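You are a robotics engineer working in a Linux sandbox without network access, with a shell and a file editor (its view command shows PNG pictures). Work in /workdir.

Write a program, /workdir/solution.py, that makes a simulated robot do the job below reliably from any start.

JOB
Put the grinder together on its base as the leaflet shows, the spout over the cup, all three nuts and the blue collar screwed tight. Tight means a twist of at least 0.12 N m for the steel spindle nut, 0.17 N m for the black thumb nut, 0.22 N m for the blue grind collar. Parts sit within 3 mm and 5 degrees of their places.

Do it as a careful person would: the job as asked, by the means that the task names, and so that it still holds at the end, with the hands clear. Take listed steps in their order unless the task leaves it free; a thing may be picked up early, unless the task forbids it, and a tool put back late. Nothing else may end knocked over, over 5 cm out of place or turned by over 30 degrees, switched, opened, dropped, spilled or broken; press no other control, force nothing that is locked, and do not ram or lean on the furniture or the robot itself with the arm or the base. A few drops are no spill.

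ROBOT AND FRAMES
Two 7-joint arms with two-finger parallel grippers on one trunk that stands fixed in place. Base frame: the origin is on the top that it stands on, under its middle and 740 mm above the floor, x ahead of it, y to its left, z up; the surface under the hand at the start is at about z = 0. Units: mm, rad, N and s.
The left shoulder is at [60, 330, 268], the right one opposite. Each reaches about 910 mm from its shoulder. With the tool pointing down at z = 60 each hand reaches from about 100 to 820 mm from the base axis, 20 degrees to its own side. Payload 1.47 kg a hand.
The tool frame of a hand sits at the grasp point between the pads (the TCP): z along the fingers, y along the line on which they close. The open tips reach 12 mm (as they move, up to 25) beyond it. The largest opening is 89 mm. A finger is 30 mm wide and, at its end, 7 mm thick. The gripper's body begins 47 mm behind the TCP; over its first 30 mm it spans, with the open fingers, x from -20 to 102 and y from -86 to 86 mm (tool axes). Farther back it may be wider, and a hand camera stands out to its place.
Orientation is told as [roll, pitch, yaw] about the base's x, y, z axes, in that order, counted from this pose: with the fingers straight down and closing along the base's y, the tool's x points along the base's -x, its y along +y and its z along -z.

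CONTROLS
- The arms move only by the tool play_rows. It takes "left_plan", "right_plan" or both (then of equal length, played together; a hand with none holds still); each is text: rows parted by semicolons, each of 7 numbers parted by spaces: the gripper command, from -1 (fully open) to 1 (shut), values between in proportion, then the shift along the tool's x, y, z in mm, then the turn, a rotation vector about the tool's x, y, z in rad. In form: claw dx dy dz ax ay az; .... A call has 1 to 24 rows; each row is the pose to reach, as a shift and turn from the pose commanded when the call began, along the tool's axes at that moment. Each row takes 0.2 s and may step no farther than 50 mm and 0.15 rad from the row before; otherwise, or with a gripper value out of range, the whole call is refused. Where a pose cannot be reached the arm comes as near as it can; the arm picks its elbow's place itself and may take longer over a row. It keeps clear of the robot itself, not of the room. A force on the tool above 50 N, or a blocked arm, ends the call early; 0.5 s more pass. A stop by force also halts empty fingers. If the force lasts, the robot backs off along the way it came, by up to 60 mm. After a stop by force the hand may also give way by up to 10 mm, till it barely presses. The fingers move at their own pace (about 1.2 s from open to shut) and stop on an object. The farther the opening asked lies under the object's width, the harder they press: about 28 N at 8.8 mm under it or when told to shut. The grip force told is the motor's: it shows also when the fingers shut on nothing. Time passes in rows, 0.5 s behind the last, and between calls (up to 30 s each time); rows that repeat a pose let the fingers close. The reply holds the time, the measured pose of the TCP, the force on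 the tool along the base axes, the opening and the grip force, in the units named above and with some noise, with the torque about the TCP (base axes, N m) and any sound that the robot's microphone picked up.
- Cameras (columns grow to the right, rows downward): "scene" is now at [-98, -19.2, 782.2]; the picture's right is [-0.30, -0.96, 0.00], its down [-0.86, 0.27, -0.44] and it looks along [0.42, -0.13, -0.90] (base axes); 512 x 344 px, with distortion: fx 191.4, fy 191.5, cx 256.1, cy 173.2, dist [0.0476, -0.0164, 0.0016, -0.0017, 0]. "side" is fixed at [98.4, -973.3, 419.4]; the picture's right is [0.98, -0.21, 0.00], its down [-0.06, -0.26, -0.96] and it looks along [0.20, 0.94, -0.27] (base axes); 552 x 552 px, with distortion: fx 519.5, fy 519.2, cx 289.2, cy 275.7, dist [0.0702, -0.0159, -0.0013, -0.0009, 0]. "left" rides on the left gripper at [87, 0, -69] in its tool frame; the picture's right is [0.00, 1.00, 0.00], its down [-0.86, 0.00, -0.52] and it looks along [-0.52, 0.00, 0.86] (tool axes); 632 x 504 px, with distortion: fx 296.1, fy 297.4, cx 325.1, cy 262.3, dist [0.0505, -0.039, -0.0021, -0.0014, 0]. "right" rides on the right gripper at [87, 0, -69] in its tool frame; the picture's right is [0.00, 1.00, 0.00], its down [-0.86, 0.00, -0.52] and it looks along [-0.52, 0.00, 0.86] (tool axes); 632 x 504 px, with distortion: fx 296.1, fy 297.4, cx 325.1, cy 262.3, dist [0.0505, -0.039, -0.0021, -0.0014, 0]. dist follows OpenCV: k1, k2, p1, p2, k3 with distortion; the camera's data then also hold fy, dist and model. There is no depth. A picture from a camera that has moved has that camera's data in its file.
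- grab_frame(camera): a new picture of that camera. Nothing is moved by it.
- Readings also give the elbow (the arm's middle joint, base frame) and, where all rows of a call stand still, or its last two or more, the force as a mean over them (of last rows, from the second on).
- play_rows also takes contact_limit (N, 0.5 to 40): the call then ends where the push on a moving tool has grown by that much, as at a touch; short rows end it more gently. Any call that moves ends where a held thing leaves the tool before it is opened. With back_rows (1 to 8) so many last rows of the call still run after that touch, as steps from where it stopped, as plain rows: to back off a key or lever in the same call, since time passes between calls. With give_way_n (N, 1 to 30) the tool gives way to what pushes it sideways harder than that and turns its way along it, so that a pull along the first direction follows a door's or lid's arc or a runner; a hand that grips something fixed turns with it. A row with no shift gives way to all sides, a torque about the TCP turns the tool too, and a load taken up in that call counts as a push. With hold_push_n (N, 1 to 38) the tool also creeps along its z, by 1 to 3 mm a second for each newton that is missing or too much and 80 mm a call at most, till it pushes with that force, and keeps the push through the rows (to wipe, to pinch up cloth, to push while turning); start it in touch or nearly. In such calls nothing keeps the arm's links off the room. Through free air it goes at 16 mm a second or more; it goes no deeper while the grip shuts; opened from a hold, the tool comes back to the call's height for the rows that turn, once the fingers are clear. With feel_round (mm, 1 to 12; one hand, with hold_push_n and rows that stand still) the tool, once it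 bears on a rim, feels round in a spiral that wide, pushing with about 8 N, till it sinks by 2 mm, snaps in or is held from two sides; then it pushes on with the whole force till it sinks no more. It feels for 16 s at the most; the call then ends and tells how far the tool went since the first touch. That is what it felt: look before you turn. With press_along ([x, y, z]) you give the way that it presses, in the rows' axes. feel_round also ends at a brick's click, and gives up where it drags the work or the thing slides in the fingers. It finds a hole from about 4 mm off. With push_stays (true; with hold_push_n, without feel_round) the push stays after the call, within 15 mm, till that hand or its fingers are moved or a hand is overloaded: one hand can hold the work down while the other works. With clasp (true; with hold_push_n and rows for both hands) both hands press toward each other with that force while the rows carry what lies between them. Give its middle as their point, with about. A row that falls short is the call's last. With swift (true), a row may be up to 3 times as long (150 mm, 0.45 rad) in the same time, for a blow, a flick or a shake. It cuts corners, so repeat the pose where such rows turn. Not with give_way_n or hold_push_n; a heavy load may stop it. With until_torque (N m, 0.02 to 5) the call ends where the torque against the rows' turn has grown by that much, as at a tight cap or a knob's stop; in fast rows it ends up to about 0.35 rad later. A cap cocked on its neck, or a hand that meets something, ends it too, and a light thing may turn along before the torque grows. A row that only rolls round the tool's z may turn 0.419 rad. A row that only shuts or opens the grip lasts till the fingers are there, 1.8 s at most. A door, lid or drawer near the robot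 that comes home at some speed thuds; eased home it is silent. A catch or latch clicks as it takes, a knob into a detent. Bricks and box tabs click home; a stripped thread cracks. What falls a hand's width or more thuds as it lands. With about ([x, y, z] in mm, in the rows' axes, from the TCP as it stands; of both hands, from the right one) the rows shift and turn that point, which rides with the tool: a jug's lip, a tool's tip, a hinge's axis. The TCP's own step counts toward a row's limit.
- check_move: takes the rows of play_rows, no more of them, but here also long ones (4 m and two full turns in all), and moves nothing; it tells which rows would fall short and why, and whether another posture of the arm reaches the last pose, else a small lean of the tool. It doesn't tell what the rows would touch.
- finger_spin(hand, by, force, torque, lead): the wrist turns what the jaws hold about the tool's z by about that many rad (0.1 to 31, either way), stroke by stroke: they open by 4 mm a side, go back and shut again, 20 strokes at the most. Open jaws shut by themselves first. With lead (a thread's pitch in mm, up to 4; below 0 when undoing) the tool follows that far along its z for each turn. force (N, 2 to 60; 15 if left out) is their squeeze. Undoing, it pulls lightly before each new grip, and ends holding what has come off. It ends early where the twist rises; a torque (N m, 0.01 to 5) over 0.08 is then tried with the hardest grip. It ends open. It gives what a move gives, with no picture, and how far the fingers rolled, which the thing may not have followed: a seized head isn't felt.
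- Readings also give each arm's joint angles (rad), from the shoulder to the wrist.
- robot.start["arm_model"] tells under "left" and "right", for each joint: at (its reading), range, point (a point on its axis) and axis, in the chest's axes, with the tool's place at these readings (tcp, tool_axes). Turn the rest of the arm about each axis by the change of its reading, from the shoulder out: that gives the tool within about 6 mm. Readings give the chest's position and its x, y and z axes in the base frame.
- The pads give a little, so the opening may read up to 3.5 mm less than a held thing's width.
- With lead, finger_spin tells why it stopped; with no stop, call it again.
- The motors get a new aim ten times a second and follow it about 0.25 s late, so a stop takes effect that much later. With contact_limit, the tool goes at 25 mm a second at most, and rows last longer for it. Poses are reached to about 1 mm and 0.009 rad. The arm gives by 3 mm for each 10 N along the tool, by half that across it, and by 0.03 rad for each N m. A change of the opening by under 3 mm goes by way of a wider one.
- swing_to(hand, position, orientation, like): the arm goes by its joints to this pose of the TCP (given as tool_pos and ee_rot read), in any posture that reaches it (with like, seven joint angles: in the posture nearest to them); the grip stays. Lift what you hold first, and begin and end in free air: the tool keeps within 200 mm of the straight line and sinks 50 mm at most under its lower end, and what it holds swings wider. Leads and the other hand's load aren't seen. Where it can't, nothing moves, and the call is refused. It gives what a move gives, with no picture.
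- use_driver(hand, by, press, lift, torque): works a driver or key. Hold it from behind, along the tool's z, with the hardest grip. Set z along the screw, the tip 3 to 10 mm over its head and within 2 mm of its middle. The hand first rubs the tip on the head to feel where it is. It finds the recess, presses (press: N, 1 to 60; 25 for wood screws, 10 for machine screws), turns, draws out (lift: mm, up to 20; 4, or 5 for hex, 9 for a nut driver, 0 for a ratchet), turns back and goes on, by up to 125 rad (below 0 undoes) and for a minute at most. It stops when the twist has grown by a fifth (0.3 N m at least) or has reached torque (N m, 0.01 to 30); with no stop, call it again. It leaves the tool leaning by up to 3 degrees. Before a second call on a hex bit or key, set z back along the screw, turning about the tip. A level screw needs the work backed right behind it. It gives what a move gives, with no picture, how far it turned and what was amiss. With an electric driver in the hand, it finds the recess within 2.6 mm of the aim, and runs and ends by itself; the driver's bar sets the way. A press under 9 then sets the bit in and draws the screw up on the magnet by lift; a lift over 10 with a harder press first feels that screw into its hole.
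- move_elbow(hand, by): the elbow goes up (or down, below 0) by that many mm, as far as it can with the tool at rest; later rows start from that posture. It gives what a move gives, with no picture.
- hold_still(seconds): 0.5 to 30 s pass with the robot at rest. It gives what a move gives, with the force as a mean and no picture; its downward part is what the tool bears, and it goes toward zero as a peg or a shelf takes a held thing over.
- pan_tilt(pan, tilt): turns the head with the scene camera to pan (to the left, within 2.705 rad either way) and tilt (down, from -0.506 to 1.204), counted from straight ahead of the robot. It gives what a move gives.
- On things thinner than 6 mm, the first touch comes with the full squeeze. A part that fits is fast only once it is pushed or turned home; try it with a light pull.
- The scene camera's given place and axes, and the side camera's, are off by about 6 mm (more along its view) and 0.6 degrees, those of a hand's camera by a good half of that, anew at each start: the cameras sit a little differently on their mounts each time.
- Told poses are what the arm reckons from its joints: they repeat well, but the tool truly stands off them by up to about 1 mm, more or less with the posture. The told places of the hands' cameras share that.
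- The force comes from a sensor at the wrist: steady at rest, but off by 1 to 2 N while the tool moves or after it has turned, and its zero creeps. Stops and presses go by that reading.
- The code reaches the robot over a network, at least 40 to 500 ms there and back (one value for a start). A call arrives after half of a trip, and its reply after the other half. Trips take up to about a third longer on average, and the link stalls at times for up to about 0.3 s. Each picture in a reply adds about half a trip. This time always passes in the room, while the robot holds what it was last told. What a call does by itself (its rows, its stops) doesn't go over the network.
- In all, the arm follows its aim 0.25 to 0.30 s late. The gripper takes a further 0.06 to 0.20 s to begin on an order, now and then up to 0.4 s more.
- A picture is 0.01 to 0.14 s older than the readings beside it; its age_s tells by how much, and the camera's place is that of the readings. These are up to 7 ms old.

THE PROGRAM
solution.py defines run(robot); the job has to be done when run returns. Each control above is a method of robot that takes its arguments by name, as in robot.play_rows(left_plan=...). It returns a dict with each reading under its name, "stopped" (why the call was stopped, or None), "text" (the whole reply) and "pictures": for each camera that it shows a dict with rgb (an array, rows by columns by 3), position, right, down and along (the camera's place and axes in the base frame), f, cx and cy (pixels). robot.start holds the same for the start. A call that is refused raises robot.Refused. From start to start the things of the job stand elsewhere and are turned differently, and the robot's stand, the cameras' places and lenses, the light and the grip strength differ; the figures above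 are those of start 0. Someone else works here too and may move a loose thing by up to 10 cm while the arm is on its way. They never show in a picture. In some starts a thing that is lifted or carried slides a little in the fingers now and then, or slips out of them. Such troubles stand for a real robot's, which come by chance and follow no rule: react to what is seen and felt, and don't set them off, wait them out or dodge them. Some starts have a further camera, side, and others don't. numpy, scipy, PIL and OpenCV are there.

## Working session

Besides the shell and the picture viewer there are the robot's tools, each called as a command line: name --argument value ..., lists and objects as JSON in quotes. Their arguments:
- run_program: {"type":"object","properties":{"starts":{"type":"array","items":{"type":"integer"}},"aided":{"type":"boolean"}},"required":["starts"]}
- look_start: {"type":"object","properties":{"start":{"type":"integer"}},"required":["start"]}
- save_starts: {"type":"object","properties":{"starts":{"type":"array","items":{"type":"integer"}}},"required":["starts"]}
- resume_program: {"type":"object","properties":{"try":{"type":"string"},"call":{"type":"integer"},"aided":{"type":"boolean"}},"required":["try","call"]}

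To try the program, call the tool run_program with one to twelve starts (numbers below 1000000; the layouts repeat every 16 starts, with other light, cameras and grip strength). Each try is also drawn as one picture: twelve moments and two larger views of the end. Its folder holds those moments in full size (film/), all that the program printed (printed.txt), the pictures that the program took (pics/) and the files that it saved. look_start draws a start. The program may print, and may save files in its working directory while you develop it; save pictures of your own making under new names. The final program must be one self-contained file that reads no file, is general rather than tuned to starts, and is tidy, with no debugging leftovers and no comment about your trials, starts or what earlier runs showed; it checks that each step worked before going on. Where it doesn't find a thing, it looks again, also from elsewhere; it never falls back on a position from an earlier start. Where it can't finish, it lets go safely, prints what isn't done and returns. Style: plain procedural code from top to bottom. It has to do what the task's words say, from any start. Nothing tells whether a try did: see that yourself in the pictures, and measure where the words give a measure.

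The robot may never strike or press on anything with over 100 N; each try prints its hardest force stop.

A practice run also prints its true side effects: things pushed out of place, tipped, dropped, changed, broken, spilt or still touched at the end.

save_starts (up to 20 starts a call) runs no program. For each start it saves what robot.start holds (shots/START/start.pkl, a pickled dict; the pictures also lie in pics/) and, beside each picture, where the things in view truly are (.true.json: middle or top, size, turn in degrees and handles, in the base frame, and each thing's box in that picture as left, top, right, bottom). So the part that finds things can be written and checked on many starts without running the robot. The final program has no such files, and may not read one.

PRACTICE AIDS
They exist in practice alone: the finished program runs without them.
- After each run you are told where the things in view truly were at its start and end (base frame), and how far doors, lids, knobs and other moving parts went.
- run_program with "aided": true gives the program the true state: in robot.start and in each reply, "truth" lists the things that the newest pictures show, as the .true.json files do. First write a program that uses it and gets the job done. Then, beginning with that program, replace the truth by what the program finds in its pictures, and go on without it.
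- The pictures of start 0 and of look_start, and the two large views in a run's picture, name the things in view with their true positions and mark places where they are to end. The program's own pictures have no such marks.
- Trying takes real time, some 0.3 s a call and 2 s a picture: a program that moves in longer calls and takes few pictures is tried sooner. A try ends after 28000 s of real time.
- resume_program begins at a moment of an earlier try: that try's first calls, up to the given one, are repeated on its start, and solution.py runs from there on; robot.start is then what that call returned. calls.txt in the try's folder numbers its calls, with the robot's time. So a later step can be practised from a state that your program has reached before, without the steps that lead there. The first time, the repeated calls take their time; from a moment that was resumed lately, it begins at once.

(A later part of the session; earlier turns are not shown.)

```bash
cd /workdir; cat src/2_vision.py
```

```text
# ---------------------------------------------------------------- geometry

def unit(angle):
    return np.stack([np.cos(angle), np.sin(angle)], -1)


def wrap(angle):
    return (angle + np.pi) % (2 * np.pi) - np.pi


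def heading(vector):
    return np.arctan2(vector[1], vector[0])


def turn(rotation_vector):
    return cv2.Rodrigues(np.array(rotation_vector, float))[0]


def with_z(xy, z):
    xy = np.asarray(xy, float)
    return np.concatenate([xy, np.broadcast_to(z, xy.shape[:-1])[..., None]], -1)


def upright(xy, z=0.0, yaw=0.0):
    """A pose is a thing's foot, its lean about x and about y, and then its yaw."""
    return np.array([xy[0], xy[1], z, 0, 0, yaw])


def axes_of(pose):
    return turn((0, 0, pose[5])) @ turn((pose[3], pose[4], 0))


def to_world(pose, points):
    return np.asarray(points) @ axes_of(pose).T + pose[:3]


def to_local(pose, points):
    return (np.asarray(points) - pose[:3]) @ axes_of(pose)


def grid(centre, reach, cell):
    steps = cell * np.arange(-int(reach / cell), int(reach / cell) + 1)
    return np.stack(np.meshgrid(centre[0] + steps, centre[1] + steps), -1)


def radius_of(kind):
    return max(OUTLINE[kind])[0]


def height_of(kind):
    return max(z for _, z in OUTLINE[kind])


def middle(kind, pose):
    return to_world(pose, (0, 0, height_of(kind) / 2))


def hull(kind, pose):
    """Points round the rims of a part, and at the tips of the housing's wings and spout."""
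    points = [with_z(r * AROUND[::3], z) for r, z in OUTLINE[kind] if r > 6]
    if kind == 'housing':
        points += [[(x, side * y, 0) for side in (-1, 1)] for x, y in ((13, 79), (-13, 79), (-76, 11), (-52, 11))]
    return to_world(pose, np.concatenate(points))


def lowest(kind, pose):
    return hull(kind, pose)[:, 2].min()


def toppled(pose):
    return abs(pose[4]) > 0.1


def resting(kind, place, lean, yaw):
    """The pose of a part that rests at this lean with its middle over the place."""
    pose = np.array([0, 0, 0, 0, lean, yaw], float)
    pose[:3] = place - with_z(middle(kind, pose)[:2], lowest(kind, pose))
    return pose


# ---------------------------------------------------------------- pictures

def develop(raw):
    """Undistort a picture and note its grain and its camera."""
    lens = np.array([[raw['f'], 0, raw['cx']], [0, raw['fy'], raw['cy']], [0, 0, 1]])
    maps = cv2.initUndistortRectifyMap(lens, np.array(raw['dist'], float), None, lens,
                                       raw['rgb'].shape[1::-1], cv2.CV_32FC1)
    image = cv2.remap(raw['rgb'], *maps, cv2.INTER_CUBIC, borderMode=cv2.BORDER_REPLICATE)
    rows = image[::7].astype(np.float32)
    grain = np.median(np.linalg.norm(rows[:, 2:] - rows[:, :-2], axis=-1))
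    axes = Rotation.from_matrix(np.c_[raw['right'], raw['down'], raw['along']]).as_matrix()
    return dict(image=image, grain=max(grain, 1.5), lens=lens, axes=axes, eye=np.array(raw['position'], float))


def remount(pic, mount):
    """The same picture with its camera shifted and turned along its own axes."""
    return dict(pic, eye=pic['eye'] + pic['axes'] @ mount[:3], axes=pic['axes'] @ turn(mount[3:]))


def project(pic, points):
    rays = (points - pic['eye']) @ pic['axes'] @ pic['lens'].T
    return rays[..., :2] / np.maximum(rays[..., 2:], 1e-3)


def in_frame(pic, pixels, above_fingers=False):
    rows, columns = pic['image'].shape[:2]
    if above_fingers:
        rows = pic['lens'][1, 2] + 0.15 * pic['lens'][1, 1]
    return (pixels > 5).all(-1) & (pixels[..., 0] < columns - 6) & (pixels[..., 1] < rows - 6)


def sample(pic, pixels):
    flat = pixels.reshape(len(pixels), -1, 2).astype(np.float32)
    colours = cv2.remap(pic['image'].astype(np.float32), flat, None, cv2.INTER_CUBIC,
                        borderMode=cv2.BORDER_REPLICATE)
    return colours.reshape(*pixels.shape[:-1], -1)


def plan_view(pic, cells, z):
    """The picture laid on the level plane at height z, one pixel for each cell of a grid."""
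    cell = cells[0, 1, 0] - cells[0, 0, 0]
    plane = np.c_[[cell, 0, 0], [0, cell, 0], with_z(cells[0, 0], z) - pic['eye']]
    view = cv2.warpPerspective(pic['image'], pic['lens'] @ pic['axes'].T @ plane, cells.shape[1::-1],
                               flags=cv2.INTER_CUBIC | cv2.WARP_INVERSE_MAP, borderMode=cv2.BORDER_REPLICATE)
    return view.astype(np.float32)


def edge_field(view, grain):
    """Which way the edges run at each pixel, whichever side is darker: cosine and sine of twice their normal's angle."""
    view = cv2.GaussianBlur(np.float32(view), (0, 0), 0.7)
    dx, dy = (cv2.Sobel(view, -1, *order, scale=1 / 8) for order in ((1, 0), (0, 1)))
    xx, yy, xy = (cv2.GaussianBlur((a * b).sum(-1), (0, 0), 0.6) for a, b in ((dx, dx), (dy, dy), (dx, dy)))
    return np.dstack([xx - yy, 2 * xy]) / np.float32(xx + yy + (0.25 * grain) ** 2)[..., None]


# ---------------------------------------------------------------- edge models
# An edge model takes the camera's place in the thing's own frame and gives
# curves of CURVE points each, and which of those points can be seen.

CURVE = 48
AROUND = unit(np.linspace(0, 2 * np.pi, CURVE, endpoint=False))


def unhidden(kind, curves, eye):
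    """Which points the round body of this kind does not hide from the eye."""
    if kind == 'hopper':
        return np.ones(curves.shape[:-1], bool)
    solid = np.zeros((640, 160), np.uint8)
    cv2.fillPoly(solid, [np.int32(np.round((np.array(OUTLINE[kind]) + (0, 2)) * 4))], 1)
    solid = cv2.erode(solid, np.ones((3, 3), np.uint8))
    rays = eye - curves
    rays /= np.linalg.norm(rays, axis=-1, keepdims=True)
    path = curves[..., None, :] + rays[..., None, :] * np.geomspace(0.8, 70, 32)[:, None]
    column = np.minimum(np.hypot(path[..., 0], path[..., 1]) * 4 + 0.5, 159).astype(int)
    row = np.clip((path[..., 2] + 2) * 4 + 0.5, 0, 639).astype(int)
    return ~solid[row, column].any(-1)


def skin(kind, eye):
    """Points along and beside those rims of a part that the eye sees."""
    corners = np.array(OUTLINE[kind], float)
    section = [corner + step * unit(heading(neighbour - corner)) for shift in (-1, 1) for step in (0.3, 1, 1.7)
               for corner, neighbour in zip(corners, np.roll(corners, shift, 0))]
    points = np.concatenate([with_z(r * unit(np.arange(0, 2 * np.pi, 1 / r)), z) for r, z in section if r > 2])
    return points[unhidden(kind, points, eye)]


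def round_edges(kind, eye):
    corners = OUTLINE[kind]
    curves = [with_z(r * AROUND, z) for r, z in dict.fromkeys(corners) if r > 0]
    distance = np.hypot(*eye[:2])
    for (r, low), (r_high, high) in zip(corners, corners[1:]):
        if high - low > 6 and r > 0:
            grazing = (r + (r_high - r) * (eye[2] - low) / (high - low)) / (distance + 1e-6)
            for side in (-1, 1) if abs(grazing) < 0.8 else ():
                way = unit(heading(eye) + side * np.arccos(grazing))
                curves.append(np.linspace(with_z(r * way, low + 1), with_z(r_high * way, high - 1), CURVE))
    curves = np.array(curves)
    return curves, unhidden(kind, curves, eye)


def part_edges(kind, eye):
    curves, seen = round_edges(kind, eye)
    if kind != 'housing':
        return curves, seen
    wings = []
    for side in (-1, 1):
        wings.append(with_z(3.5 * AROUND + (0, side * STUD_OFFSET), 6))
        wings.append(np.linspace((-11, side * 79, 6), (11, side * 79, 6), CURVE))
        wings += [np.linspace((x, side * 34, 6), (x, side * 77, 6), CURVE) for x in (-13, 13)]
    wings = np.array(wings)
    return np.concatenate([curves, wings]), np.concatenate([seen, unhidden(kind, wings, eye)])


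def box_edges(eye):
    """The outline of the base's rounded top, as seen from above it."""
    curves, seen = [], []
    for across in (0, 1):
        for side in (-1, 1):
            centre = np.array([BOX_HALF[across], BOX_TOP]) - BOX_ROUND
            sight = np.array([side * eye[across], eye[2]]) - centre
            out, z = centre + BOX_ROUND * unit(heading(sight) - np.pi / 2)
            line = np.zeros((CURVE, 3))
            line[:, across] = side * out
            line[:, 1 - across] = np.linspace(-1, 1, CURVE) * (BOX_HALF[1 - across] - 8)
            line[:, 2] = z
            curves.append(line)
            seen.append(np.full(CURVE, sight[0] < BOX_ROUND - 2))
    return np.array(curves), np.array(seen)


def bare_base_edges(eye):
    pieces = [box_edges(eye), round_edges('spindle', eye)]
    for side in (-1, 1):
        place = np.array([0, side * STUD_OFFSET, 0])
        curves, seen = round_edges('stud', eye - place)
        pieces.append((curves + place, seen))
    return tuple(np.concatenate(piece) for piece in zip(*pieces))


# ---------------------------------------------------------------- fitting

def nearest_edges(pic, pixels, span):
    """For each point of the curves: the normal, the offset to the edge along it, and the edge's clarity."""
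    along = np.gradient(pixels, axis=1)
    spacing = np.linalg.norm(along, axis=-1) + 1e-9
    along /= spacing[..., None]
    normal = along[..., ::-1] * (1, -1)
    steps = np.arange(-span - 1.5, span + 1.6, 0.5)
    across = pixels[..., None, :] + steps[:, None] * normal[..., None, :]
    colours = sum(sample(pic, across + k * along[..., None, :]) for k in (-1.2, 0, 1.2)) / 3
    colours = uniform_filter1d(colours, 3, axis=1)
    slope = np.linalg.norm(colours[..., 3:, :] - colours[..., :-3, :], axis=-1)
    steps = steps[3:] - 0.75
    before, here, after = slope[..., :-2], slope[..., 1:-1], slope[..., 2:]
    offsets = steps[1:-1] + 0.25 * np.clip((after - before) / np.maximum(2 * here - before - after, 1e-6), -1, 1)
    merit = here * ((here >= before) & (here >= after)) * np.exp(-(offsets / span) ** 2)
    best = merit.argmax(-1)[..., None]
    strength = np.take_along_axis(here * (merit > 0), best, -1)[..., 0] / pic['grain']
    clarity = strength ** 2 / (strength ** 2 + 1.5 ** 2)
    return normal, np.take_along_axis(offsets, best, -1)[..., 0], clarity, np.minimum(spacing, 4) ** 0.5


def fit(pics, model, start, slack, spans=(3, 2, 1.5, 1.5)):
    """Move an edge model onto the edges in the pictures.

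    start is a pose, or a pose followed by a change of the camera's mount; slack
    is how far each of its numbers may be off. Returns the fitted numbers and
    the share of the model that lies on clear edges.
    """
    def pixels_at(pic, curves, numbers):
        return project(remount(pic, numbers[6:]) if len(numbers) > 6 else pic, to_world(numbers, curves))

    nudges = np.diag(slack)[np.flatnonzero(slack)].astype(float)
    change = np.zeros(len(nudges))
    for span in spans:
        numbers = start + change @ nudges
        rows = []
        for pic in pics:
            curves, seen = model(to_local(numbers, pic['eye']))
            pixels = pixels_at(pic, curves, numbers)
            seen = seen & in_frame(pic, pixels)
            normal, offset, clarity, length = nearest_edges(pic, pixels, span)
            slopes = [((pixels_at(pic, curves, numbers + 0.01 * nudge) - pixels) * normal).sum(-1) * 100
                      for nudge in nudges]
            rows.append(np.stack([offset, clarity, length, *slopes], -1)[seen])
        rows = np.concatenate(rows)
        if len(rows) < 20:
            return start, 0.0
        offset, clarity, length, slopes = *rows[:, :3].T, rows[:, 3:]
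        miss = offset
        for scale in span * np.array([1, 0.6, 0.4, 0.3, 0.3]):
            weighted = slopes.T * (clarity * length / (1 + (miss / scale) ** 2) ** 2)
            step = np.linalg.solve(weighted @ slopes + np.eye(len(change)), weighted @ offset - change)
            miss = offset - slopes @ step
        change += step
    return start + change @ nudges, np.average(clarity * np.exp(-(miss / 0.9) ** 2), weights=length)


def best(fits):
    return max(fits, key=lambda fitted: fitted[1])


def fit_part(pics, kind, start, slack, spans=(3, 2, 1.5, 1.5)):
    return fit(pics, lambda eye: part_edges(kind, eye), start, slack, spans)
```

```bash
cd /workdir; cat src/3_find.py
```

```text
# ---------------------------------------------------------------- finding

def sight_base(pic, centre, reach):
    """The likeliest place of the navy box, with the black tray in front of it, and how well it shows."""
    cells = grid(centre, reach, 3.0)
    framed = in_frame(pic, project(pic, with_z(cells, BOX_TOP)))
    near = np.linalg.norm(cells - centre, axis=-1) < 300
    table = np.percentile(plan_view(pic, cells, 0)[framed & near], 65, axis=0)
    navy = framed
    for z in (15, BOX_TOP):
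        colour = plan_view(pic, cells, z) / table
        blueness = (colour[..., 2] - colour[..., 0]) / (colour.sum(-1) + 0.3)
        navy = np.minimum(navy, np.clip(blueness / 0.07, 0, 1) * (colour[..., 1] < 0.75))
    window = grid((0, 0), 120, 3.0)
    best = (-1,)
    for yaw in np.arange(0, np.pi, 0.04):
        outside = (abs(window @ unit(yaw + np.array([0, np.pi / 2])).T) - BOX_HALF).max(-1)
        inside, border = outside < 0, (outside > 0) & (outside < 18)
        score = cv2.filter2D(np.float32(navy), -1, np.float32(inside / inside.sum() - border / border.sum()))
        score *= cells[..., 0] > 130
        best = max(best, (score.max(), yaw, *cells.reshape(-1, 2)[score.argmax()]))
    score, yaw, *xy = best
    tray = with_z(grid((-CUP_OFFSET - 8, 0), 20, 5.0), 10)
    return score, min((upright(xy, 0, yaw - half) for half in (0, np.pi)),
                      key=lambda pose: np.median(sample(pic, project(pic, to_world(pose, tray)))))


def ring_evidence(pic, cells, kinds):
    """For each kind, how well the picture's edges form its rings about each cell of a grid."""
    cell = cells[0, 1, 0] - cells[0, 0, 0]
    framed = in_frame(pic, project(pic, with_z(cells, 0)), True)
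    field = cv2.split(edge_field(plan_view(pic, cells, 0), pic['grain']) * framed[..., None])
    nadir = (pic['eye'][:2] - cells[0, 0]) / cell
    evidence = {}
    for kind in kinds:
        evidence[kind] = 0
        for radius, z in RINGS[kind]:
            swell = pic['eye'][2] / (pic['eye'][2] - z)
            x, y = np.moveaxis(grid((0, 0), radius * swell + 2 * cell, cell), -1, 0)
            band = np.exp(-((np.hypot(x, y) - radius * swell) / (0.7 * cell)) ** 2)
            twice = 2 * np.arctan2(y, x)
            score = sum(cv2.filter2D(part, -1, np.float32(band * wave(twice) / band.sum()), borderType=cv2.BORDER_CONSTANT)
                        for part, wave in zip(field, (np.cos, np.sin)))
            score = cv2.warpAffine(score, np.c_[swell * np.eye(2), (1 - swell) * nadir], score.shape[::-1],
                                   flags=cv2.INTER_LINEAR | cv2.WARP_INVERSE_MAP)
            evidence[kind] += score / len(RINGS[kind])
    return evidence


def colour_match(kind, colours, table, spread):
    """How like the part's each colour is. From afar a part is paler, being blended with the table."""
    brightness, *hue, own_spread = TINT[kind]
    red, green, blue = np.moveaxis(np.log((colours.clip(0) + 8) / (table + 8)), -1, 0)
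    seen = np.stack([red - green, blue - green], -1)
    hues = hue * np.clip(seen @ hue / np.dot(hue, hue), 0.65, 1.2)[..., None]
    off_hue = np.linalg.norm(seen - hues, axis=-1) / (0.06 + 0.18 * np.linalg.norm(hues, axis=-1))
    return np.exp(-0.25 * (((green - brightness) / (own_spread + spread)) ** 2 + off_hue ** 2))


def table_colour(pic, xy, beyond):
    rings = np.concatenate([(beyond + gap) * AROUND for gap in (15, 30, 45)])
    colours = sample(pic, project(pic, with_z(xy + rings, 0)))
    return np.median(colours[np.argsort(colours.min(-1))[len(colours) // 2:-len(colours) // 6]], 0)


def top_match(pic, kind, xy):
    """The match in colour of a part that stands upright on the table."""
    radius, z = RINGS[kind][0]
    top = sample(pic, project(pic, with_z(xy + (radius - 2) * AROUND, z)))
    return colour_match(kind, np.median(top, 0), table_colour(pic, xy, radius_of(kind)), 0)


def skin_match(pic, kind, pose):
    """The match in colour of a part in any pose, some of whose sides are in the shade."""
    colours = sample(pic, project(pic, to_world(pose, skin(kind, to_local(pose, pic['eye'])))))
    table = table_colour(pic, middle(kind, pose)[:2], radius_of(kind) + pose[2])
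    return np.percentile(colour_match(kind, colours, table, 0.2), 70)


def housing_yaw(pic, xy):
    """The turn that puts the dark spout and the two wing holes where the picture shows them."""
    def brightness(points, z):
        return np.log(sample(pic, project(pic, with_z(xy + points, z)))[..., 1].clip(0) + 8)

    yaws = np.arange(0, 2 * np.pi, 0.03)
    spout = np.array([-along * unit(yaws) + across * unit(yaws + np.pi / 2)
                      for along in (45, 55, 65) for across in (-6, 0, 6)])
    score = -brightness(spout, 22).mean(0)
    for side in (-1, 1):
        holes = side * STUD_OFFSET * unit(yaws + np.pi / 2)
        score += 0.5 * (brightness(holes + 8 * AROUND[::6, None], 6).min(0) - brightness(holes[None], 6)[0]).clip(0)
    return wrap(yaws[score.argmax()])


def sight_parts(pic, kinds, centre, reach):
    """Everything about the centre that may be a part of these kinds, as (merit, kind, pose)."""
    cells = grid(centre, reach, max(1.0, pic['eye'][2] / 280))
    sightings = []
    for kind, evidence in ring_evidence(pic, cells, kinds).items():
        peaks = (evidence == maximum_filter(evidence, 15)) & (evidence > 0.2)
        for strength, xy in sorted(zip(evidence[peaks], cells[peaks]), key=lambda peak: -peak[0])[:15]:
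            match = top_match(pic, kind, xy)
            if strength * match < 0.15:
                continue
            winged = kind == 'housing'
            pose, quality = fit_part([pic], kind, upright(xy, 0, housing_yaw(pic, xy) if winged else 0),
                                     [2, 2, 0, 0, 0, 0.05 * winged])
            sightings.append((np.sqrt(strength * quality) * match, kind, pose))
    return sightings


def likely_spots(pic, kind, centre, reach, floor):
    """The places about the centre where edges and the part's colour crowd together, the likeliest first."""
    cells, z = grid(centre, reach, 1.5), floor + height_of(kind) / 2
    framed = in_frame(pic, project(pic, with_z(cells, z)), True)
    view = plan_view(pic, cells, z)
    edges = np.linalg.norm(edge_field(view, 3 * pic['grain']), axis=-1)
    colour = colour_match(kind, cv2.GaussianBlur(view, (0, 0), 1), np.percentile(pic['image'], 65, axis=(0, 1)), 0.2)
    edges, colour = (cv2.GaussianBlur(np.float32(cue * framed), (0, 0), 0.5 * radius_of(kind)) for cue in (edges, colour))
    score = edges * colour
    peaks = (score == maximum_filter(score, 9)) & (score > 0.005)
    return with_z(cells[peaks][np.argsort(-score[peaks])], floor)


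def outline_scores(pic, field, kind, pose, shifts):
    """How well the edges of a picture run along a part's, for each shift of its pose."""
    curves, seen = part_edges(kind, to_local(pose, pic['eye']))
    points = to_world(pose, curves)
    along = np.gradient(project(pic, points), axis=1)[seen][::3]
    waves = -unit(2 * heading(along.T)) * np.linalg.norm(along, axis=1, keepdims=True)
    found = sample(dict(image=field), project(pic, points[seen][::3] + shifts[:, None]))
    return found.reshape(len(shifts), -1) @ waves.ravel() / np.linalg.norm(waves, axis=1).sum()


def sight_fallen(pics, kind, place, steps):
    """The best match near a place for a part that may lie any way up, tried in so many steps: (merit, kind, pose)."""
    fields = [cv2.GaussianBlur(edge_field(pic['image'], pic['grain']), (0, 0),
                               0.6 * pic['lens'][0, 0] / np.linalg.norm(pic['eye'] - place)) for pic in pics]
    shifts = with_z(grid((0, 0), 0.6 * radius_of(kind) + 5, 1.5), 0).reshape(-1, 3)
    sightings = []
    for lean in np.linspace(0, np.pi, steps + 1)[:steps // 2 + 1 if kind in EITHER_WAY_UP else None]:
        aslant = np.sin(lean) > 0.1
        turns = aslant or kind == 'housing'
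        trials = []
        for yaw in np.linspace(0, 2 * np.pi, 5 * steps if turns else 1, endpoint=False):
            pose = resting(kind, place, lean, yaw)
            scores = np.mean([outline_scores(*view, kind, pose, shifts) for view in zip(pics, fields)], 0)
            trials.append((pose + np.r_[shifts[scores.argmax()], 0, 0, 0], scores.max()))
        pose, strength = best(trials)
        slack = [2, 2, 3 * (len(pics) > 1), 0, 0.15 * aslant, 0.1 * turns]
        pose, quality = fit_part(pics, kind, pose, slack, (6, 4, 3, 2, 1.5))
        pose[4] *= toppled(pose)
        merit = np.cbrt(strength * quality ** 2) * skin_match(pics[0], kind, pose)
        sightings.append((merit * (1 - 0.1 * aslant), kind, pose))
        if 'DBG' in job: job['DBG'].append((round(lean * 57.3), strength, quality, skin_match(pics[0], kind, pose), pose))  # dev
    return max(sightings, key=lambda sighting: sighting[0])
```

```bash
cd /workdir; cat src/4_room.py
```

```text
# ---------------------------------------------------------------- room
# Obstacles are upright cylinders: rows of x, y, radius and top. A stance of a
# hand is x, y, z of the TCP, the bearing of its camera, and its tilt that way.

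def part_cylinders(kind, pose):
    radius = np.hypot(radius_of(kind), np.sin(pose[4]) * height_of(kind) / 2)
    cylinders = [(*middle(kind, pose)[:2], radius, hull(kind, pose)[:, 2].max())]
    if kind == 'housing':
        limbs = [(0, y, 12) for y in (-68, -44, 44, 68)] + [(-61, 0, 22), (-42, 0, 22)]
        cylinders += [(x, y, 16, z) for x, y, z in to_world(pose, limbs)]
    return np.array(cylinders)


def grinder_cylinders():
    box = [(x, y, 12, BOX_TOP) for x in np.linspace(-39, 39, 5) for y in np.linspace(-74, 74, 9)]
    box += [(-CUP_OFFSET, 0, 42, 14), (0, 0, 24, 84.7), (0, 0, 5, 143), (0, STUD_OFFSET, 5, 98), (0, -STUD_OFFSET, 5, 98)]
    fitted = [part_cylinders(kind, upright(seat, z)) for kind, seat, z in job['fitted']]
    cylinders = np.concatenate([box, *fitted])
    return np.c_[to_world(job['base'], with_z(cylinders[:, :2], 0))[:, :2], cylinders[:, 2:]]


def robot_cylinders():
    feet = [(*shoulder, radius, top) for shoulder in SHOULDER.values() for radius, top in ((63, 15), (46, 300))]
    return np.array([*feet, (0, 0, 30, 500)])


def clearance(points, cylinders):
    points = points.reshape(-1, 1, 3)
    beside = np.linalg.norm(points[..., :2] - cylinders[:, :2], axis=-1) - cylinders[:, 2]
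    return np.maximum(beside, points[..., 2] - cylinders[:, 3]).min()


def behind_base(points):
    return to_local(job['base'], points)[..., 0]


def leaflet_height(points):
    """The leaflet leans back behind the base: its height under these points, below zero in front of it."""
    return np.minimum(1.5 * (behind_base(points) - 190), 270)


def near_wall(points):
    return behind_base(points).max() > 395


def tool_axes(stance):
    cos, sin = unit(stance[3])
    return np.array([[cos, sin, 0], [sin, -cos, 0], [0, 0, -1]]) @ turn([0, stance[4], 0])


def tip_length(gap):
    """How far the fingertips reach beyond the TCP at this opening."""
    return np.sqrt(55 ** 2 - (gap / 2 - 9) ** 2) - 30


def hand_points(stance, gap):
    """Points on the fingers, the gripper's body, the camera and the wrist."""
    tip = tip_length(gap)
    fingers = [(x, side * (gap / 2 + out), z) for x in (-15, 0, 15) for side in (-1, 1)
               for out, z in ((0, tip), (7, tip), (14, tip - 20), (27, tip - 46), (42, -47))]
    camera = [(x, y, -47) for x in (40, 60, 80, 102) for y in (-22, 0, 22)]
    wrist = [with_z(48 * AROUND[::4], z) for z in (-120, -165, -210, -255)]
    body = with_z(AROUND[::4] * (38, 55), -77)
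    return np.concatenate([fingers, camera, body, *wrist]) @ tool_axes(stance).T + stance[:3]


def load_points(stance):
    return (job['load']['foot'] + job['load']['shape']) @ tool_axes(stance).T + stance[:3]


def carrying(hand):
    return job['load'] is not None and job['load']['hand'] == hand


def headroom(hand, stance):
    """The lowest TCP height at which the hand and its load pass well over everything there."""
    points = hand_points(stance, job['opening'][hand])
    if carrying(hand):
        points = np.concatenate([points, load_points(stance)])
    cylinders = grinder_cylinders()
    near = np.linalg.norm(points[:, None, :2] - cylinders[:, :2], axis=-1) < cylinders[:, 2] + 20
    under = np.maximum((near * cylinders[:, 3]).max(-1), leaflet_height(points)).clip(height_of('hopper'))
    return stance[2] + (under + 14 - points[:, 2]).max()


def loose_parts():
    """Give each part that is still loose the best sighting that overlaps no better one. A fallen part may lean on one."""
    wanted, parts, taken = list(job['loose']), [], np.array([(0, 0, 0, 0)])
    for _, kind, pose in sorted(job['sightings'], key=lambda sighting: -sighting[0]):
        if kind in wanted:
            own = part_cylinders(kind, pose)
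            gaps = np.linalg.norm(own[:, None, :2] - taken[:, :2], axis=-1) - taken[:, 2]
            if (gaps - own[:, None, 2] * (kind not in job['fallen'])).min() > -5:
                wanted.remove(kind)
                parts.append((kind, pose))
                taken = np.concatenate([taken, own])
    return parts


def obstacles(but_at=(np.inf, np.inf)):
    """Everything on the table except the part at this place."""
    parts = [part_cylinders(kind, pose) for kind, pose in loose_parts()
             if np.linalg.norm(middle(kind, pose)[:2] - but_at) > 15]
    return np.concatenate([grinder_cylinders(), robot_cylinders(), *parts])


# ---------------------------------------------------------------- moving

def command(control, **arguments):
    reply = getattr(job['robot'], control)(**arguments)
    open('replies.txt', 'a').write(f"\n>>> {control} {str(arguments)[:1800]}\n{reply['text']}\n")  # dev
    if 'clock' in reply:
        job['readings'] = reply
    if reply.get('stopped'): note('  stop', control, reply['stopped'][:150])  # dev
    if 'sound' in reply['text'] or 'microphone' in reply['text']: note('  SOUND', [l for l in reply['text'].split('\n') if 'sound' in l or 'micro' in l])  # dev
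    return reply


def reading(hand, name):
    return np.array(job['readings'][f'{hand}_{name}'], float)


def tool_now(hand):
    axes = Rotation.from_euler('xyz', reading(hand, 'ee_rot')).as_matrix() * (-1, 1, -1)
    return reading(hand, 'tool_pos'), axes


def stance_now(hand):
    position, axes = tool_now(hand)
    return np.array([*position, heading(axes[:, 1]) + np.pi / 2, np.arcsin(axes[2, 0])])


def plan_text(hand, moves):
    claw = np.clip(1 - 2 * job['opening'][hand] / OPEN, -1, 1)
    return {f'{hand}_plan': '; '.join(' '.join(f'{value:.4f}' for value in (claw, *move)) for move in moves)}


def moves_to(hand, stances):
    position, axes = tool_now(hand)
    return [(*(stance[:3] - position) @ axes, *Rotation.from_matrix(axes.T @ tool_axes(stance)).as_rotvec())
            for stance in stances]


def play(hand, moves, **guards):
    return command('play_rows', **plan_text(hand, moves), **guards)['stopped']


def stay(hand, **guards):
    return play(hand, np.zeros((2, 6)), **guards)


def set_fingers(hand, gap):
    job['opening'][hand] = gap
    stay(hand)


def follow(hand, stances, step=42, **guards):
    """Go through the stances in straight lines. Returns why the hand stopped early, if it did."""
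    corners = np.array([stance_now(hand), *stances])
    corners[:, 3] = np.unwrap(corners[:, 3])
    path = []
    for start, end in zip(corners, corners[1:]):
        rows = max(np.linalg.norm((end - start)[:3]) / step, np.linalg.norm((end - start)[3:]) / 0.13)
        path += list(np.linspace(start, end, int(rows) + 2)[1:])
    for piece in np.array_split(path + path[-1:], len(path) // 22 + 1):
        stopped = play(hand, moves_to(hand, piece), **guards)
        if stopped:
            return stopped
    return None


def lower(hand, stance, limit=4):
    """Go gently down to the stance, or till something is touched."""
    follow(hand, [stance], step=6, contact_limit=limit)


def at_height(stance, z):
    return np.array([stance[0], stance[1], z, stance[3], stance[4]])


def drawn_back(stance, by):
    return np.r_[stance[:3] - by * tool_axes(stance)[:, 2], stance[3:]]


def bearing(hand, xy):
    return heading(xy[:2] - SHOULDER[hand])


def reach_to(hand, xy):
    return np.linalg.norm(xy[:2] - SHOULDER[hand])


def nearer_hand(xy):
    return min(SHOULDER, key=lambda hand: reach_to(hand, xy))


def wrist_reach(hand, stance):
    return reach_to(hand, stance[:3] - 280 * tool_axes(stance)[:, 2])


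def arc(hand, start, goal):
    """Stances from start to goal round the shoulder, the way that the wrist can roll."""
    ends = np.array([[bearing(hand, end), reach_to(hand, end), end[2], wrap(end[3] - bearing(hand, end)), end[4]]
                     for end in (start, goal)])
    roll = -INWARD[hand] * reading(hand, 'joint angles')[6]
    ends[0, 3] = roll + wrap(ends[0, 3] - roll)
    sweep, stretch, _, twist, lean = ends[1] - ends[0]
    count = int(max(np.hypot(sweep * ends[:, 1].max(), stretch) / 36, np.hypot(sweep + twist, lean) / 0.125)) + 2
    return np.array([(*SHOULDER[hand] + reach * unit(angle), z, angle + roll, tilt)
                     for angle, reach, z, roll, tilt in np.linspace(*ends, count)])


def round_the_cup(path):
    """The same way, bent so that it does not cross the cup."""
    u, v, _ = to_local(job['base'], path[:, :3]).T
    if job['fitted'] and u[0] < -CUP_OFFSET / 2 < u[-1]:
        side = np.sign(v[np.argmin(abs(u + CUP_OFFSET))])
        berth = np.sqrt(np.maximum(75 ** 2 - (u + CUP_OFFSET) ** 2, 0))
        v[1:-1] = np.where(berth > 0, side * np.maximum(side * v, berth), v)[1:-1]
        path[:, :2] = to_world(job['base'], np.c_[u, v, u])[:, :2]
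    return path


def out_to(hand, stance, reach):
    """The stance, moved away from the shoulder if it is nearer than this."""
    return np.r_[SHOULDER[hand] + max(reach_to(hand, stance), reach) * unit(bearing(hand, stance)), stance[2:]]


def route(hand, goal):
    """Stances from here to the goal that pass over everything. A load is carried no higher than it needs.

    There is no room for the hand right under the shoulder, so it goes in and out of there on a slant.
    """
    now = stance_now(hand)
    path = arc(hand, out_to(hand, now, NEAREST), out_to(hand, goal, NEAREST))
    if carrying(hand):
        path = round_the_cup(path)
        path[1:-1, 2] = 0
    needed = np.maximum(maximum_filter([headroom(hand, stance) for stance in path], 3), path[:, 2])
    path[:, 2] = np.minimum(np.maximum.accumulate(needed), np.maximum.accumulate(needed[::-1])[::-1])
    if reach_to(hand, now) < NEAREST:
        path = np.r_[[drawn_back(now, 25)], path]
    elif path[0, 2] < now[2] + 3:
        path = path[1:]
    return [*path, goal] if np.linalg.norm((path[-1] - goal)[:3]) > 1 else [*path[:-1], goal]


def in_reach(hand, stances):
    stances = stances[:-3][::len(stances) // 20 + 1] + stances[-3:]
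    try:
        text = command('check_move', **plan_text(hand, moves_to(hand, stances)))['text']
    except job['robot'].Refused:
        return False
    if 'fall short' in text: note('  check', stances[-1], text[:200])  # dev
    return 'fall short' not in text


def ranked(options):
    """The stances of (merit, stance) options, the best first."""
    return [stance for _, stance in sorted(options, key=lambda option: -option[0])]


def first_in_reach(hand, stances):
    """The first of the stances that the arm can come to, or None. Those like one that fails are passed over."""
    for _ in range(25):
        if stances and in_reach(hand, route(hand, drawn_back(stances[0], 25)) + [drawn_back(stances[0], 5)]):
            return stances[0]
        stances = [stance for stance in stances if (abs(stance - stances[0]) > (60, 60, 60, 0.5, 0.1)).any()]
    return None


def travel(hand, goal):
    """Returns whether the hand came to the goal. An arm that falls short is straightened and sent once more."""
    for again in (False, True):
        if again:
            straighten(hand)
        if follow(hand, route(hand, goal)):
            return False
        miss = stance_now(hand) - goal
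        if np.linalg.norm(miss[:3]) < 6 and abs(wrap(miss[3])) < 0.1:
            return True
        note('  travel miss', hand, goal, miss, reading(hand, 'joint angles'))  # dev
    return False


def swing(hand, stance):
    """Go by the joints to a stance in free air, ending with the elbow up. Returns whether that was possible."""
    reach = reach_to(hand, stance)
    like = [INWARD[hand] * bearing(hand, stance), np.interp(reach, (150, 370, 700), (-0.8, -0.25, 1.0)), 0,
            np.interp(reach, (150, 370, 700), (2.9, 2.4, 0.9)), 0, 1,
            -INWARD[hand] * wrap(stance[3] - bearing(hand, stance))]
    orientation = Rotation.from_matrix(tool_axes(stance) * (-1, 1, -1)).as_euler('xyz')
    try:
        return not command('swing_to', hand=hand, position=stance[:3].tolist(), orientation=orientation.tolist(),
                           like=[float(angle) for angle in like])['stopped']
    except job['robot'].Refused:
        note('  swing refused', hand, stance)  # dev
        return False


def straighten(hand):
    """Bring the elbow back to the top, high over the table and at an easy reach."""
    stance = stance_now(hand)
    stance[:2] = SHOULDER[hand] + np.clip(reach_to(hand, stance), 235, 620) * unit(bearing(hand, stance))
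    stance[4] *= carrying(hand)
    stance[2] = max(stance[2], headroom(hand, stance) + 50)
    before = reading(hand, 'joint angles')  # dev
    follow(hand, route(hand, stance))
    swing(hand, stance)
    note('  straighten', before, reading(hand, 'joint angles'))  # dev


def tidy_elbow(hand):
    """Straighten an arm whose elbow has wandered. Returns whether it had."""
    wandered = abs(reading(hand, 'joint angles')[[2, 4]]).max() > 0.4
    if wandered:
        straighten(hand)
    return wandered


def high_stance(hand, inward, reach, tilt=0.0):
    angle = INWARD[hand] * inward
    return np.array([*SHOULDER[hand] + reach * unit(angle), HIGH, angle, tilt])


def clear_of_wall(hand, inward, reach):
    """Whether the hand can swing out to this bearing without coming near the wall."""
    return not any(near_wall(hand_points(high_stance(hand, angle, reach), OPEN)) for angle in np.linspace(1, inward, 9))


def parking(hand):
    inward = next((angle for angle in np.arange(-0.7, 1, 0.2) if clear_of_wall(hand, angle, 260)), 1)
    return high_stance(hand, inward, 260)


def park(hand):
    goal = parking(hand)
    if np.linalg.norm((stance_now(hand) - goal)[:3]) > 20:
        job['opening'][hand] = OPEN
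        if not (travel(hand, goal) or travel(hand, goal)):
            raise RuntimeError(f'the {hand} arm cannot be moved out of the way')
        tidy_elbow(hand)


def take_turn(hand):
    park('left' if hand == 'right' else 'right')
    tidy_elbow(hand)
```

```bash
cd /workdir; sed -n 1,360p src/5_job.py
```

```text
# ---------------------------------------------------------------- looking

def picture(hand, tag=''):
    """A hand camera's picture, its place tied to the TCP's reading so that both share the arm's errors."""
    raw = command('grab_frame', camera=hand)['pictures'][hand]
    keep(tag, hand, raw)  # dev
    pic = develop(raw)
    pic['eye'] = reading(hand, 'tool_pos') - pic['axes'] @ TCP_IN_CAMERA
    return remount(pic, job['mount'][hand])


def look_stance(hand, xy, yaw, z, back=LOOK_BACK):
    """A stance, at least this high, from which the camera looks steeply down on a place."""
    place = xy - back * unit(yaw)
    place = SHOULDER[hand] + max(reach_to(hand, place), 225) * unit(bearing(hand, place))
    stance = np.array([*place, z, yaw, 0])
    return at_height(stance, max(z, headroom(hand, stance)))


def find_base_roughly():
    pic = develop(job['robot'].start['pictures']['scene'])
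    for pan, tilt in ((0, 1.1), (0.6, 1.0), (-0.6, 1.0), (0, 0.7), (None, None)):
        score, pose = sight_base(pic, np.array([375, 0]), 600)
        note('scene base', score, pose)  # dev
        if score > 0.45:
            return pose
        if pan is not None:
            command('pan_tilt', pan=pan, tilt=tilt)
            pic = develop(command('grab_frame', camera='scene')['pictures']['scene'])
    raise RuntimeError('the base was not found')


def fit_base(pic, spans=(4, 3, 2, 1.5, 1.5)):
    """Update the base's pose from a picture. Returns whether its outline showed there."""
    pose, quality = fit([pic], box_edges, job['base'], [3, 3, 0, 0, 0, 0.03], spans)
    note('  base', (pose - job['base'])[[0, 1, 5]] * (1, 1, 57.3), round(quality, 2))  # dev
    if quality > 0.5:
        job['base'] = pose
    return quality > 0.5


def find_base(hand):
    """Look for the base from high above the place where it was last seen."""
    for aside in (0, 1.2, -1.2):
        xy = job['base'][:2]
        travel(hand, look_stance(hand, xy, bearing(hand, xy) + aside, HIGH))
        pic = picture(hand, 'findbase')
        score, pose = sight_base(pic, xy, 240)
        note('  sight base', score, pose)  # dev
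        if score > 0.3:
            before = job['base']
            job['base'] = upright(pose, 0, before[5] + wrap(2 * (pose[5] - before[5])) / 2)
            if fit_base(pic, (8, 5, 3, 2, 2)) or score > 0.55:
                return
            job['base'] = before
    raise RuntimeError('the base is not to be seen')


def calibrate(hand):
    """Find how the camera sits on its mount from two pairs of opposite views of the bare base."""
    pics = []
    for quarter, (back, z) in enumerate(2 * [(LOOK_BACK, 215), (10, 185)]):
        yaw = bearing(hand, job['base']) + (quarter - 1.5) * np.pi / 2
        travel(hand, np.array([*job['base'][:2] - back * unit(yaw), z, yaw, 0]))
        pics.append(picture(hand, 'cal'))
    slack = [5, 5, 0, 0, 0, 0.05, 3, 3, 3, 0.01, 0.01, 0.01]
    rough = [fit(pics, box_edges, np.r_[job['base'], shift, np.zeros(3)], slack, (20, 14, 10, 7, 5, 3))[0]
             for shift in (np.zeros(3), *4 * np.eye(3), *-4 * np.eye(3))]
    numbers, quality = best(fit(pics, bare_base_edges, start, slack, (4, 3, 2, 1.5, 1.5)) for start in rough)
    note('calibrated', hand, numbers * np.r_[1, 1, 1, 1, 1, 57.3, 1, 1, 1, 1e3, 1e3, 1e3], quality)  # dev
    if quality > 0.55:
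        job['base'], job['mount'][hand] = numbers[:6], numbers[6:]
    return quality > 0.55


def ruled_out(kind, xy):
    return behind_base(with_z(xy, 0)) > 320 or sum(
        name == kind and np.linalg.norm(place - xy) < 15 for name, place in job['misses']) > 1


def fallen_sightings(pic, kind, centre, reach):
    """What may be this part, fallen on the table or on the base, leaving aside the other parts that are plainly seen."""
    known = [part_cylinders(name, pose)[0] - (0, 0, 4, 0) for name, pose in loose_parts()
             if name != kind and merit_of(pose) > sure_merit(name)]
    known = np.array([*known, *grinder_cylinders() - (0, 0, 3, 7), *robot_cylinders()])
    on_table = likely_spots(pic, kind, centre, reach, 0)
    on_base = likely_spots(pic, kind, job['base'][:2], 100, BOX_TOP)
    on_base = on_base[(abs(to_local(job['base'], on_base)[:, :2]) < BOX_HALF).all(-1)]
    sightings = []
    for spots in (on_table, on_base):
        spots = [spot for spot in spots if clearance(spot + (0, 0, 4), known) > 0 and not ruled_out(kind, spot[:2])]
        sightings += [sight_fallen([pic], kind, spot, 4) for spot in spots[:2]]
    return sightings


def take_stock(pic, centre, reach):
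    """Add what a picture shows about a place to the sightings; older ones in plain view count for less."""
    fixed = np.concatenate([grinder_cylinders(), robot_cylinders()])

    def in_view(kind, pose):
        radius, z = RINGS[kind][0]
        rim = to_world(pose, with_z(radius * AROUND, z))
        ray = np.linspace(rim.mean(0), pic['eye'], 50)
        return (abs(pose[:2] - centre).max() < reach - radius and clearance(np.r_[ray, [pose[:3]]], fixed) > 0
                and in_frame(pic, project(pic, rim), True).all())

    job['sightings'] = [(merit * (0.8 if in_view(kind, pose) else 1), kind, pose)
                        for merit, kind, pose in job['sightings']]
    fresh = [sighting for sighting in sight_parts(pic, dict.fromkeys(job['loose']), centre, reach) if in_view(*sighting[1:])]
    for kind in job['fallen'].intersection(job['loose']):
        fresh += fallen_sightings(pic, kind, centre, reach)
    fresh = [(merit * (0.7 if behind_base(pose[:3]) > 200 else 1), kind, pose) for merit, kind, pose in fresh
             if merit > 0.6 * sure_merit(kind) and not ruled_out(kind, middle(kind, pose)[:2])]
    job['sightings'] += fresh
    return fresh


def merit_of(pose):
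    return next(merit for merit, _, sighted in job['sightings'] if sighted is pose)


def sure_merit(kind):
    """A sighting this good is no chance likeness. The clear hopper never shows well."""
    return 0.24 if kind == 'hopper' else 0.4


def forget(xy, within):
    job['sightings'] = [(merit, kind, pose) for merit, kind, pose in job['sightings']
                        if np.linalg.norm(middle(kind, pose)[:2] - xy) > within]


def look_round(hand, stance):
    job['opening'][hand] = OPEN
    travel(hand, stance)
    pic = picture(hand, 'survey')
    take_stock(pic, pic['eye'][:2] + 0.4 * pic['eye'][2] * pic['axes'][:2, 2], 440)


def views(hand, listed):
    """The listed survey views, drawn in or left out where they would come near the leaflet or the wall."""
    stances = []
    for inward, reach, tilt in listed:
        while reach > 250 and behind_base(high_stance(hand, inward, reach + CAMERA_OUT)[:3]) > 270:
            reach -= 20
        if clear_of_wall(hand, inward, reach):
            stances.append(high_stance(hand, inward, reach, tilt))
    return stances


def look_over(xy):
    """Take stock of the table round a place from high above it."""
    hand = nearer_hand(xy)
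    tilt = 0.3 * (reach_to(hand, xy) > 400)
    view = INWARD[hand] * bearing(hand, xy), np.clip(reach_to(hand, xy) + 20 - 250 * tilt, 250, 560), tilt
    take_turn(hand)
    for stance in views(hand, [view]):
        look_round(hand, stance)


def places_of(kind):
    return [pose for name, pose in loose_parts() if name == kind]


def search(kind, near):
    """Look for a part from one view after another, the nearest to a place first, till it is plainly seen."""
    for hand in sorted(SHOULDER, key=lambda hand: reach_to(hand, near)):
        for stance in sorted(views(hand, SURVEY + MORE_VIEWS), key=lambda view: np.linalg.norm(view[:2] - near)):
            if any(merit_of(pose) > sure_merit(kind) for pose in places_of(kind)):
                return
            take_turn(hand)
            look_round(hand, stance)


def whereabouts(kind, near):
    """Where a loose part is believed to be. One that is not seen standing anywhere may have fallen."""
    for _ in range(2):
        if kind in job['fallen'] or not places_of(kind):
            search(kind, near)
        if places_of(kind):
            return min(places_of(kind), key=lambda pose: np.linalg.norm(pose[:2] - near)
                       + 1000 * (merit_of(pose) < 0.7 * sure_merit(kind)))
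        job['fallen'].add(kind)
    raise RuntimeError(f'the {kind} was not found')


# ---------------------------------------------------------------- picking up

def hold_on(kind, pose, yaw):
    """The width of a part where a hand with this bearing takes it, and the place for the fingers' lowest point."""
    if not toppled(pose):
        return GRIP[kind][0], pose[:3] + (0, 0, GRIP[kind][1])
    across = unit(yaw + np.pi / 2)
    sides = hull(kind, pose)[:, :2] @ across
    band = to_world(pose, (0, 0, np.mean([z for r, z in OUTLINE[kind] if r == radius_of(kind)])))
    band[:2] += across * ((sides.min() + sides.max()) / 2 - band[:2] @ across)
    width = 2 * radius_of(kind) if kind == 'housing' else np.ptp(sides)
    return width, with_z(band[:2], max(band[2] - 9, lowest(kind, pose) + 2))


def opening_for(kind, pose, yaw=0.0):
    """Close by an arm's foot the fingers have to open wide, to pass on either side of it."""
    return OPEN if reach_to(nearer_hand(pose), pose) < 112 else min(hold_on(kind, pose, yaw)[0] + 16, OPEN)


def grip_stance(kind, pose, yaw, tilt):
    """The stance that puts the pads on a part. A hand that tilts takes it near the fingertips' lower corner."""
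    width, place = hold_on(kind, pose, yaw)
    side = np.sign(tilt) or int(toppled(pose))
    stance = np.array([*place[:2] - 6 * side * np.cos(2 * tilt) * unit(yaw), place[2] - abs(side), yaw, tilt])
    stance[:3] -= tool_axes(stance) @ (-15 * side, 0, tip_length(width))
    return stance


def within_tilts(tilt):
    return np.clip(tilt, min(TILTS), max(TILTS))


def level_tilt(kind, pose, grip):
    """The tilt to which the hand has to go from this grip to stand the part upright. Held by its ends, it cannot."""
    axis = axes_of(pose)[:, 2]
    if abs(axis[:2] @ unit(grip[3] + np.pi / 2)) > 0.1:
        return None
    lean = np.arctan2(axis[:2] @ unit(grip[3]) + 1e-6, axis[2])
    return grip[4] + (lean % np.pi if kind in EITHER_WAY_UP and lean < -1 else lean)


def grips_for(hand, kind, pose):
    """Grips on a part, the best first. Room counts, and a plumb hand, though near its own foot it has to tilt."""
    xy = middle(kind, pose)[:2]
    around, out = obstacles(xy), bearing(hand, xy)
    around = around[around[:, 3] > lowest(kind, pose) + 2]
    liked = pose[5] if kind == 'housing' else out + 0.5 * wrap(job['base'][5] - out)
    rolls = np.arange(-3, 3.01, 0.2)
    if abs(np.sin(pose[4])) > 0.1:
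        rolls = wrap(pose[5] - out + np.pi / 2 * np.arange(0, 4, 1 + (kind == 'housing'))).clip(-3.04, 3.04)
    rights_itself = 0.5 * np.arctan2(2 * max(r for r, z in OUTLINE[kind] if z == 0), height_of(kind))
    options = []
    for tilt in TILTS:
        for roll in rolls:
            grip = grip_stance(kind, pose, out + roll, tilt)
            points = hand_points(grip, opening_for(kind, pose, grip[3]))
            if wrist_reach(hand, grip) > 212 and points[:, 2].min() > max(lowest(kind, pose) - 1, 0) and not near_wall(points):
                level, room = level_tilt(kind, pose, grip), clearance(points, around)
                merit = min(room, 14) + 8 * min(room, 0) - 2 * abs(wrap(out + roll - liked))
                merit += 0.2 * np.clip((points[:, 2] - leaflet_height(points)).min(), -50, 30)
                merit -= 12 * abs(tilt) + 8 * (tilt != 0)
                merit -= 45 if level is None else 40 * max(abs(level - within_tilts(level)) - rights_itself, 0)
                merit -= sum(8 + 20 * (abs(wrap(failed[3] - grip[3])) < 0.5) for failed in job['failed grips']
                             if failed[4] == tilt and np.linalg.norm((failed - grip)[:2]) < 40)
                options.append((merit, grip))
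    return ranked(options)


def close_look(hand, kind, pose, yaws, back):
    """A picture from over a part, at the first of the bearings that has room, and higher where the arm cannot come in."""
    xy, top = middle(kind, pose)[:2], hull(kind, pose)[:, 2].max()
    for yaw in [*yaws, *bearing(hand, xy) + np.array([0, 0.7, -0.7, 1.4, -1.4])]:
        stance = look_stance(hand, xy, yaw, top + 85, back)
        points = hand_points(stance, OPEN)
        if clearance(points, robot_cylinders()) > 10 and not near_wall(points):
            break
    aside = np.linalg.norm(stance[:2] + CAMERA_OUT * unit(stance[3]) - xy) + radius_of(kind)
    stance[2] = max(stance[2], top + 1.5 * aside - 60)
    travel(hand, stance)
    if tidy_elbow(hand):
        travel(hand, stance)
    return picture(hand, 'close ' + kind)


def examine(hand, kind, pose, pic):
    """How a fallen part lies, from a picture of it and two more from the sides, or None if it is not that part."""
    place = middle(kind, pose)
    pics = [pic] + [close_look(hand, kind, pose, bearing(hand, place) + side * np.array([1.6, 1.0]), 0) for side in (-1, 1)]
    merit, _, pose = sight_fallen(pics, kind, with_z(place[:2], BOX_TOP * (place[2] > BOX_TOP)), 8)
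    note('  examined', round(merit, 2), middle(kind, pose), 'lean', round(pose[4] * 57.3), 'lowest', round(lowest(kind, pose), 1))  # dev
    if 'truth' in job: note('    truth', [(t['centre'], t['tilt']) for t in job['truth'] if t['name'].startswith(NAME[kind])])  # dev
    forget(place[:2], 20)
    if merit < 0.7 * sure_merit(kind):
        return None
    pose[2] -= lowest(kind, pose) * (lowest(kind, pose) < 2)
    job['sightings'].append((max(merit, sure_merit(kind) + 0.1), kind, pose))
    return pose


def approach(kind):
    """Bring a hand over a loose part and see it from close by. Returns the hand, the part's pose and a grip."""
    near = job['base'][:2]
    for _ in range(16):
        expected = whereabouts(kind, near)
        near = middle(kind, expected)[:2]
        hand = nearer_hand(near)
        take_turn(hand)
        job['opening'][hand] = OPEN if kind in job['fallen'] else opening_for(kind, expected)
        yaws = [grip[3] for grip in grips_for(hand, kind, expected) if grip[4] == 0]
        pic = close_look(hand, kind, expected, yaws, LOOK_BACK)
        forget(near, 20)
        fresh = take_stock(pic, near, 150)
        note('  close', [(round(m, 2), k, (middle(k, p)[:2] - near).round(1).tolist(), round(p[2]), round(p[4] * 57.3)) for m, k, p in sorted(fresh, key=lambda s: -s[0]) if np.linalg.norm(p[:2] - near) < 30 or k == kind][:4])  # dev
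        seen = [pose for merit, name, pose in fresh if name == kind and merit > 0.7 * sure_merit(kind)
                and any(pose is place for place in places_of(kind))]
        pose = min(seen, key=lambda place: np.linalg.norm(middle(kind, place)[:2] - near), default=None)
        if pose is not None and np.linalg.norm(middle(kind, pose)[:2] - near) > (30 if kind in job['fallen'] else 8):
            near = middle(kind, pose)[:2]
            continue
        if pose is not None and kind in job['fallen']:
            pose = examine(hand, kind, pose, pic)
        grip = None if pose is None else first_in_reach(hand, grips_for(hand, kind, pose))
        if grip is not None:
            note('  grip', kind, hand, 'r', round(reach_to(hand, pose)), 'roll', round(wrap(grip[3] - bearing(hand, pose)), 1), 'tilt', grip[4], 'room', round(clearance(hand_points(grip, opening_for(kind, pose, grip[3])), obstacles(middle(kind, pose)[:2]))))  # dev
            return hand, pose, grip
        job['misses'].append((kind, near))
        forget(near, 20)
        look_over(near)
    raise RuntimeError(f'the {kind} could not be made out or reached')


def load_pose():
    """Where the part in the fingers is, by the arm's readings."""
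    load = job['load']
    position, axes = tool_now(load['hand'])
    foot = position + axes @ load['foot']
    return upright(foot, foot[2], stance_now(load['hand'])[3] + load['turned'])


def load_stance(xy, z, yaw, tilt=0.0):
    """The stance that puts the foot of the part in the fingers at this place."""
    stance = np.array([*xy, z, yaw, tilt])
    stance[:3] -= tool_axes(stance) @ job['load']['foot']
    return stance


def pattern(pic, pixels):
    """The fine run of the edges at each set of pixels, as unit vectors that can be compared."""
    field = edge_field(pic['image'], pic['grain'])
    values = sample(dict(image=field - cv2.GaussianBlur(field, (0, 0), 5)), pixels).reshape(len(pixels), -1)
    return values / np.linalg.norm(values, axis=1, keepdims=True)


def follow_slide(pic):
    """Measure how far the held part has slid since it was gripped. Returns whether it is still held well."""
    load = job['load']
    likeness = pattern(pic, load['pixels']) @ load['pattern']
    slide = SLIDES[likeness.argmax()]
    note('  slid', slide, round(likeness.max(), 2), 'next', round(likeness[abs(SLIDES - slide) > 2].max(), 2), reading(load['hand'], 'finger_gap'))  # dev
    if likeness.max() < 0.22:
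        return False
    load['foot'] = load['gripped'] + slide * load['down']
    return height_of(load['kind']) - GRIP[load['kind']][1] - slide > 2.5


def holding():
    return -8 < reading(job['load']['hand'], 'finger_gap') - job['load']['width'] < 5


def grasp(hand, kind, pose, grip):
    """Come down on a part and shut the fingers. Returns whether it is in them."""
    width = hold_on(kind, pose, grip[3])[0]
    job['opening'][hand] = opening = opening_for(kind, pose, grip[3])
```

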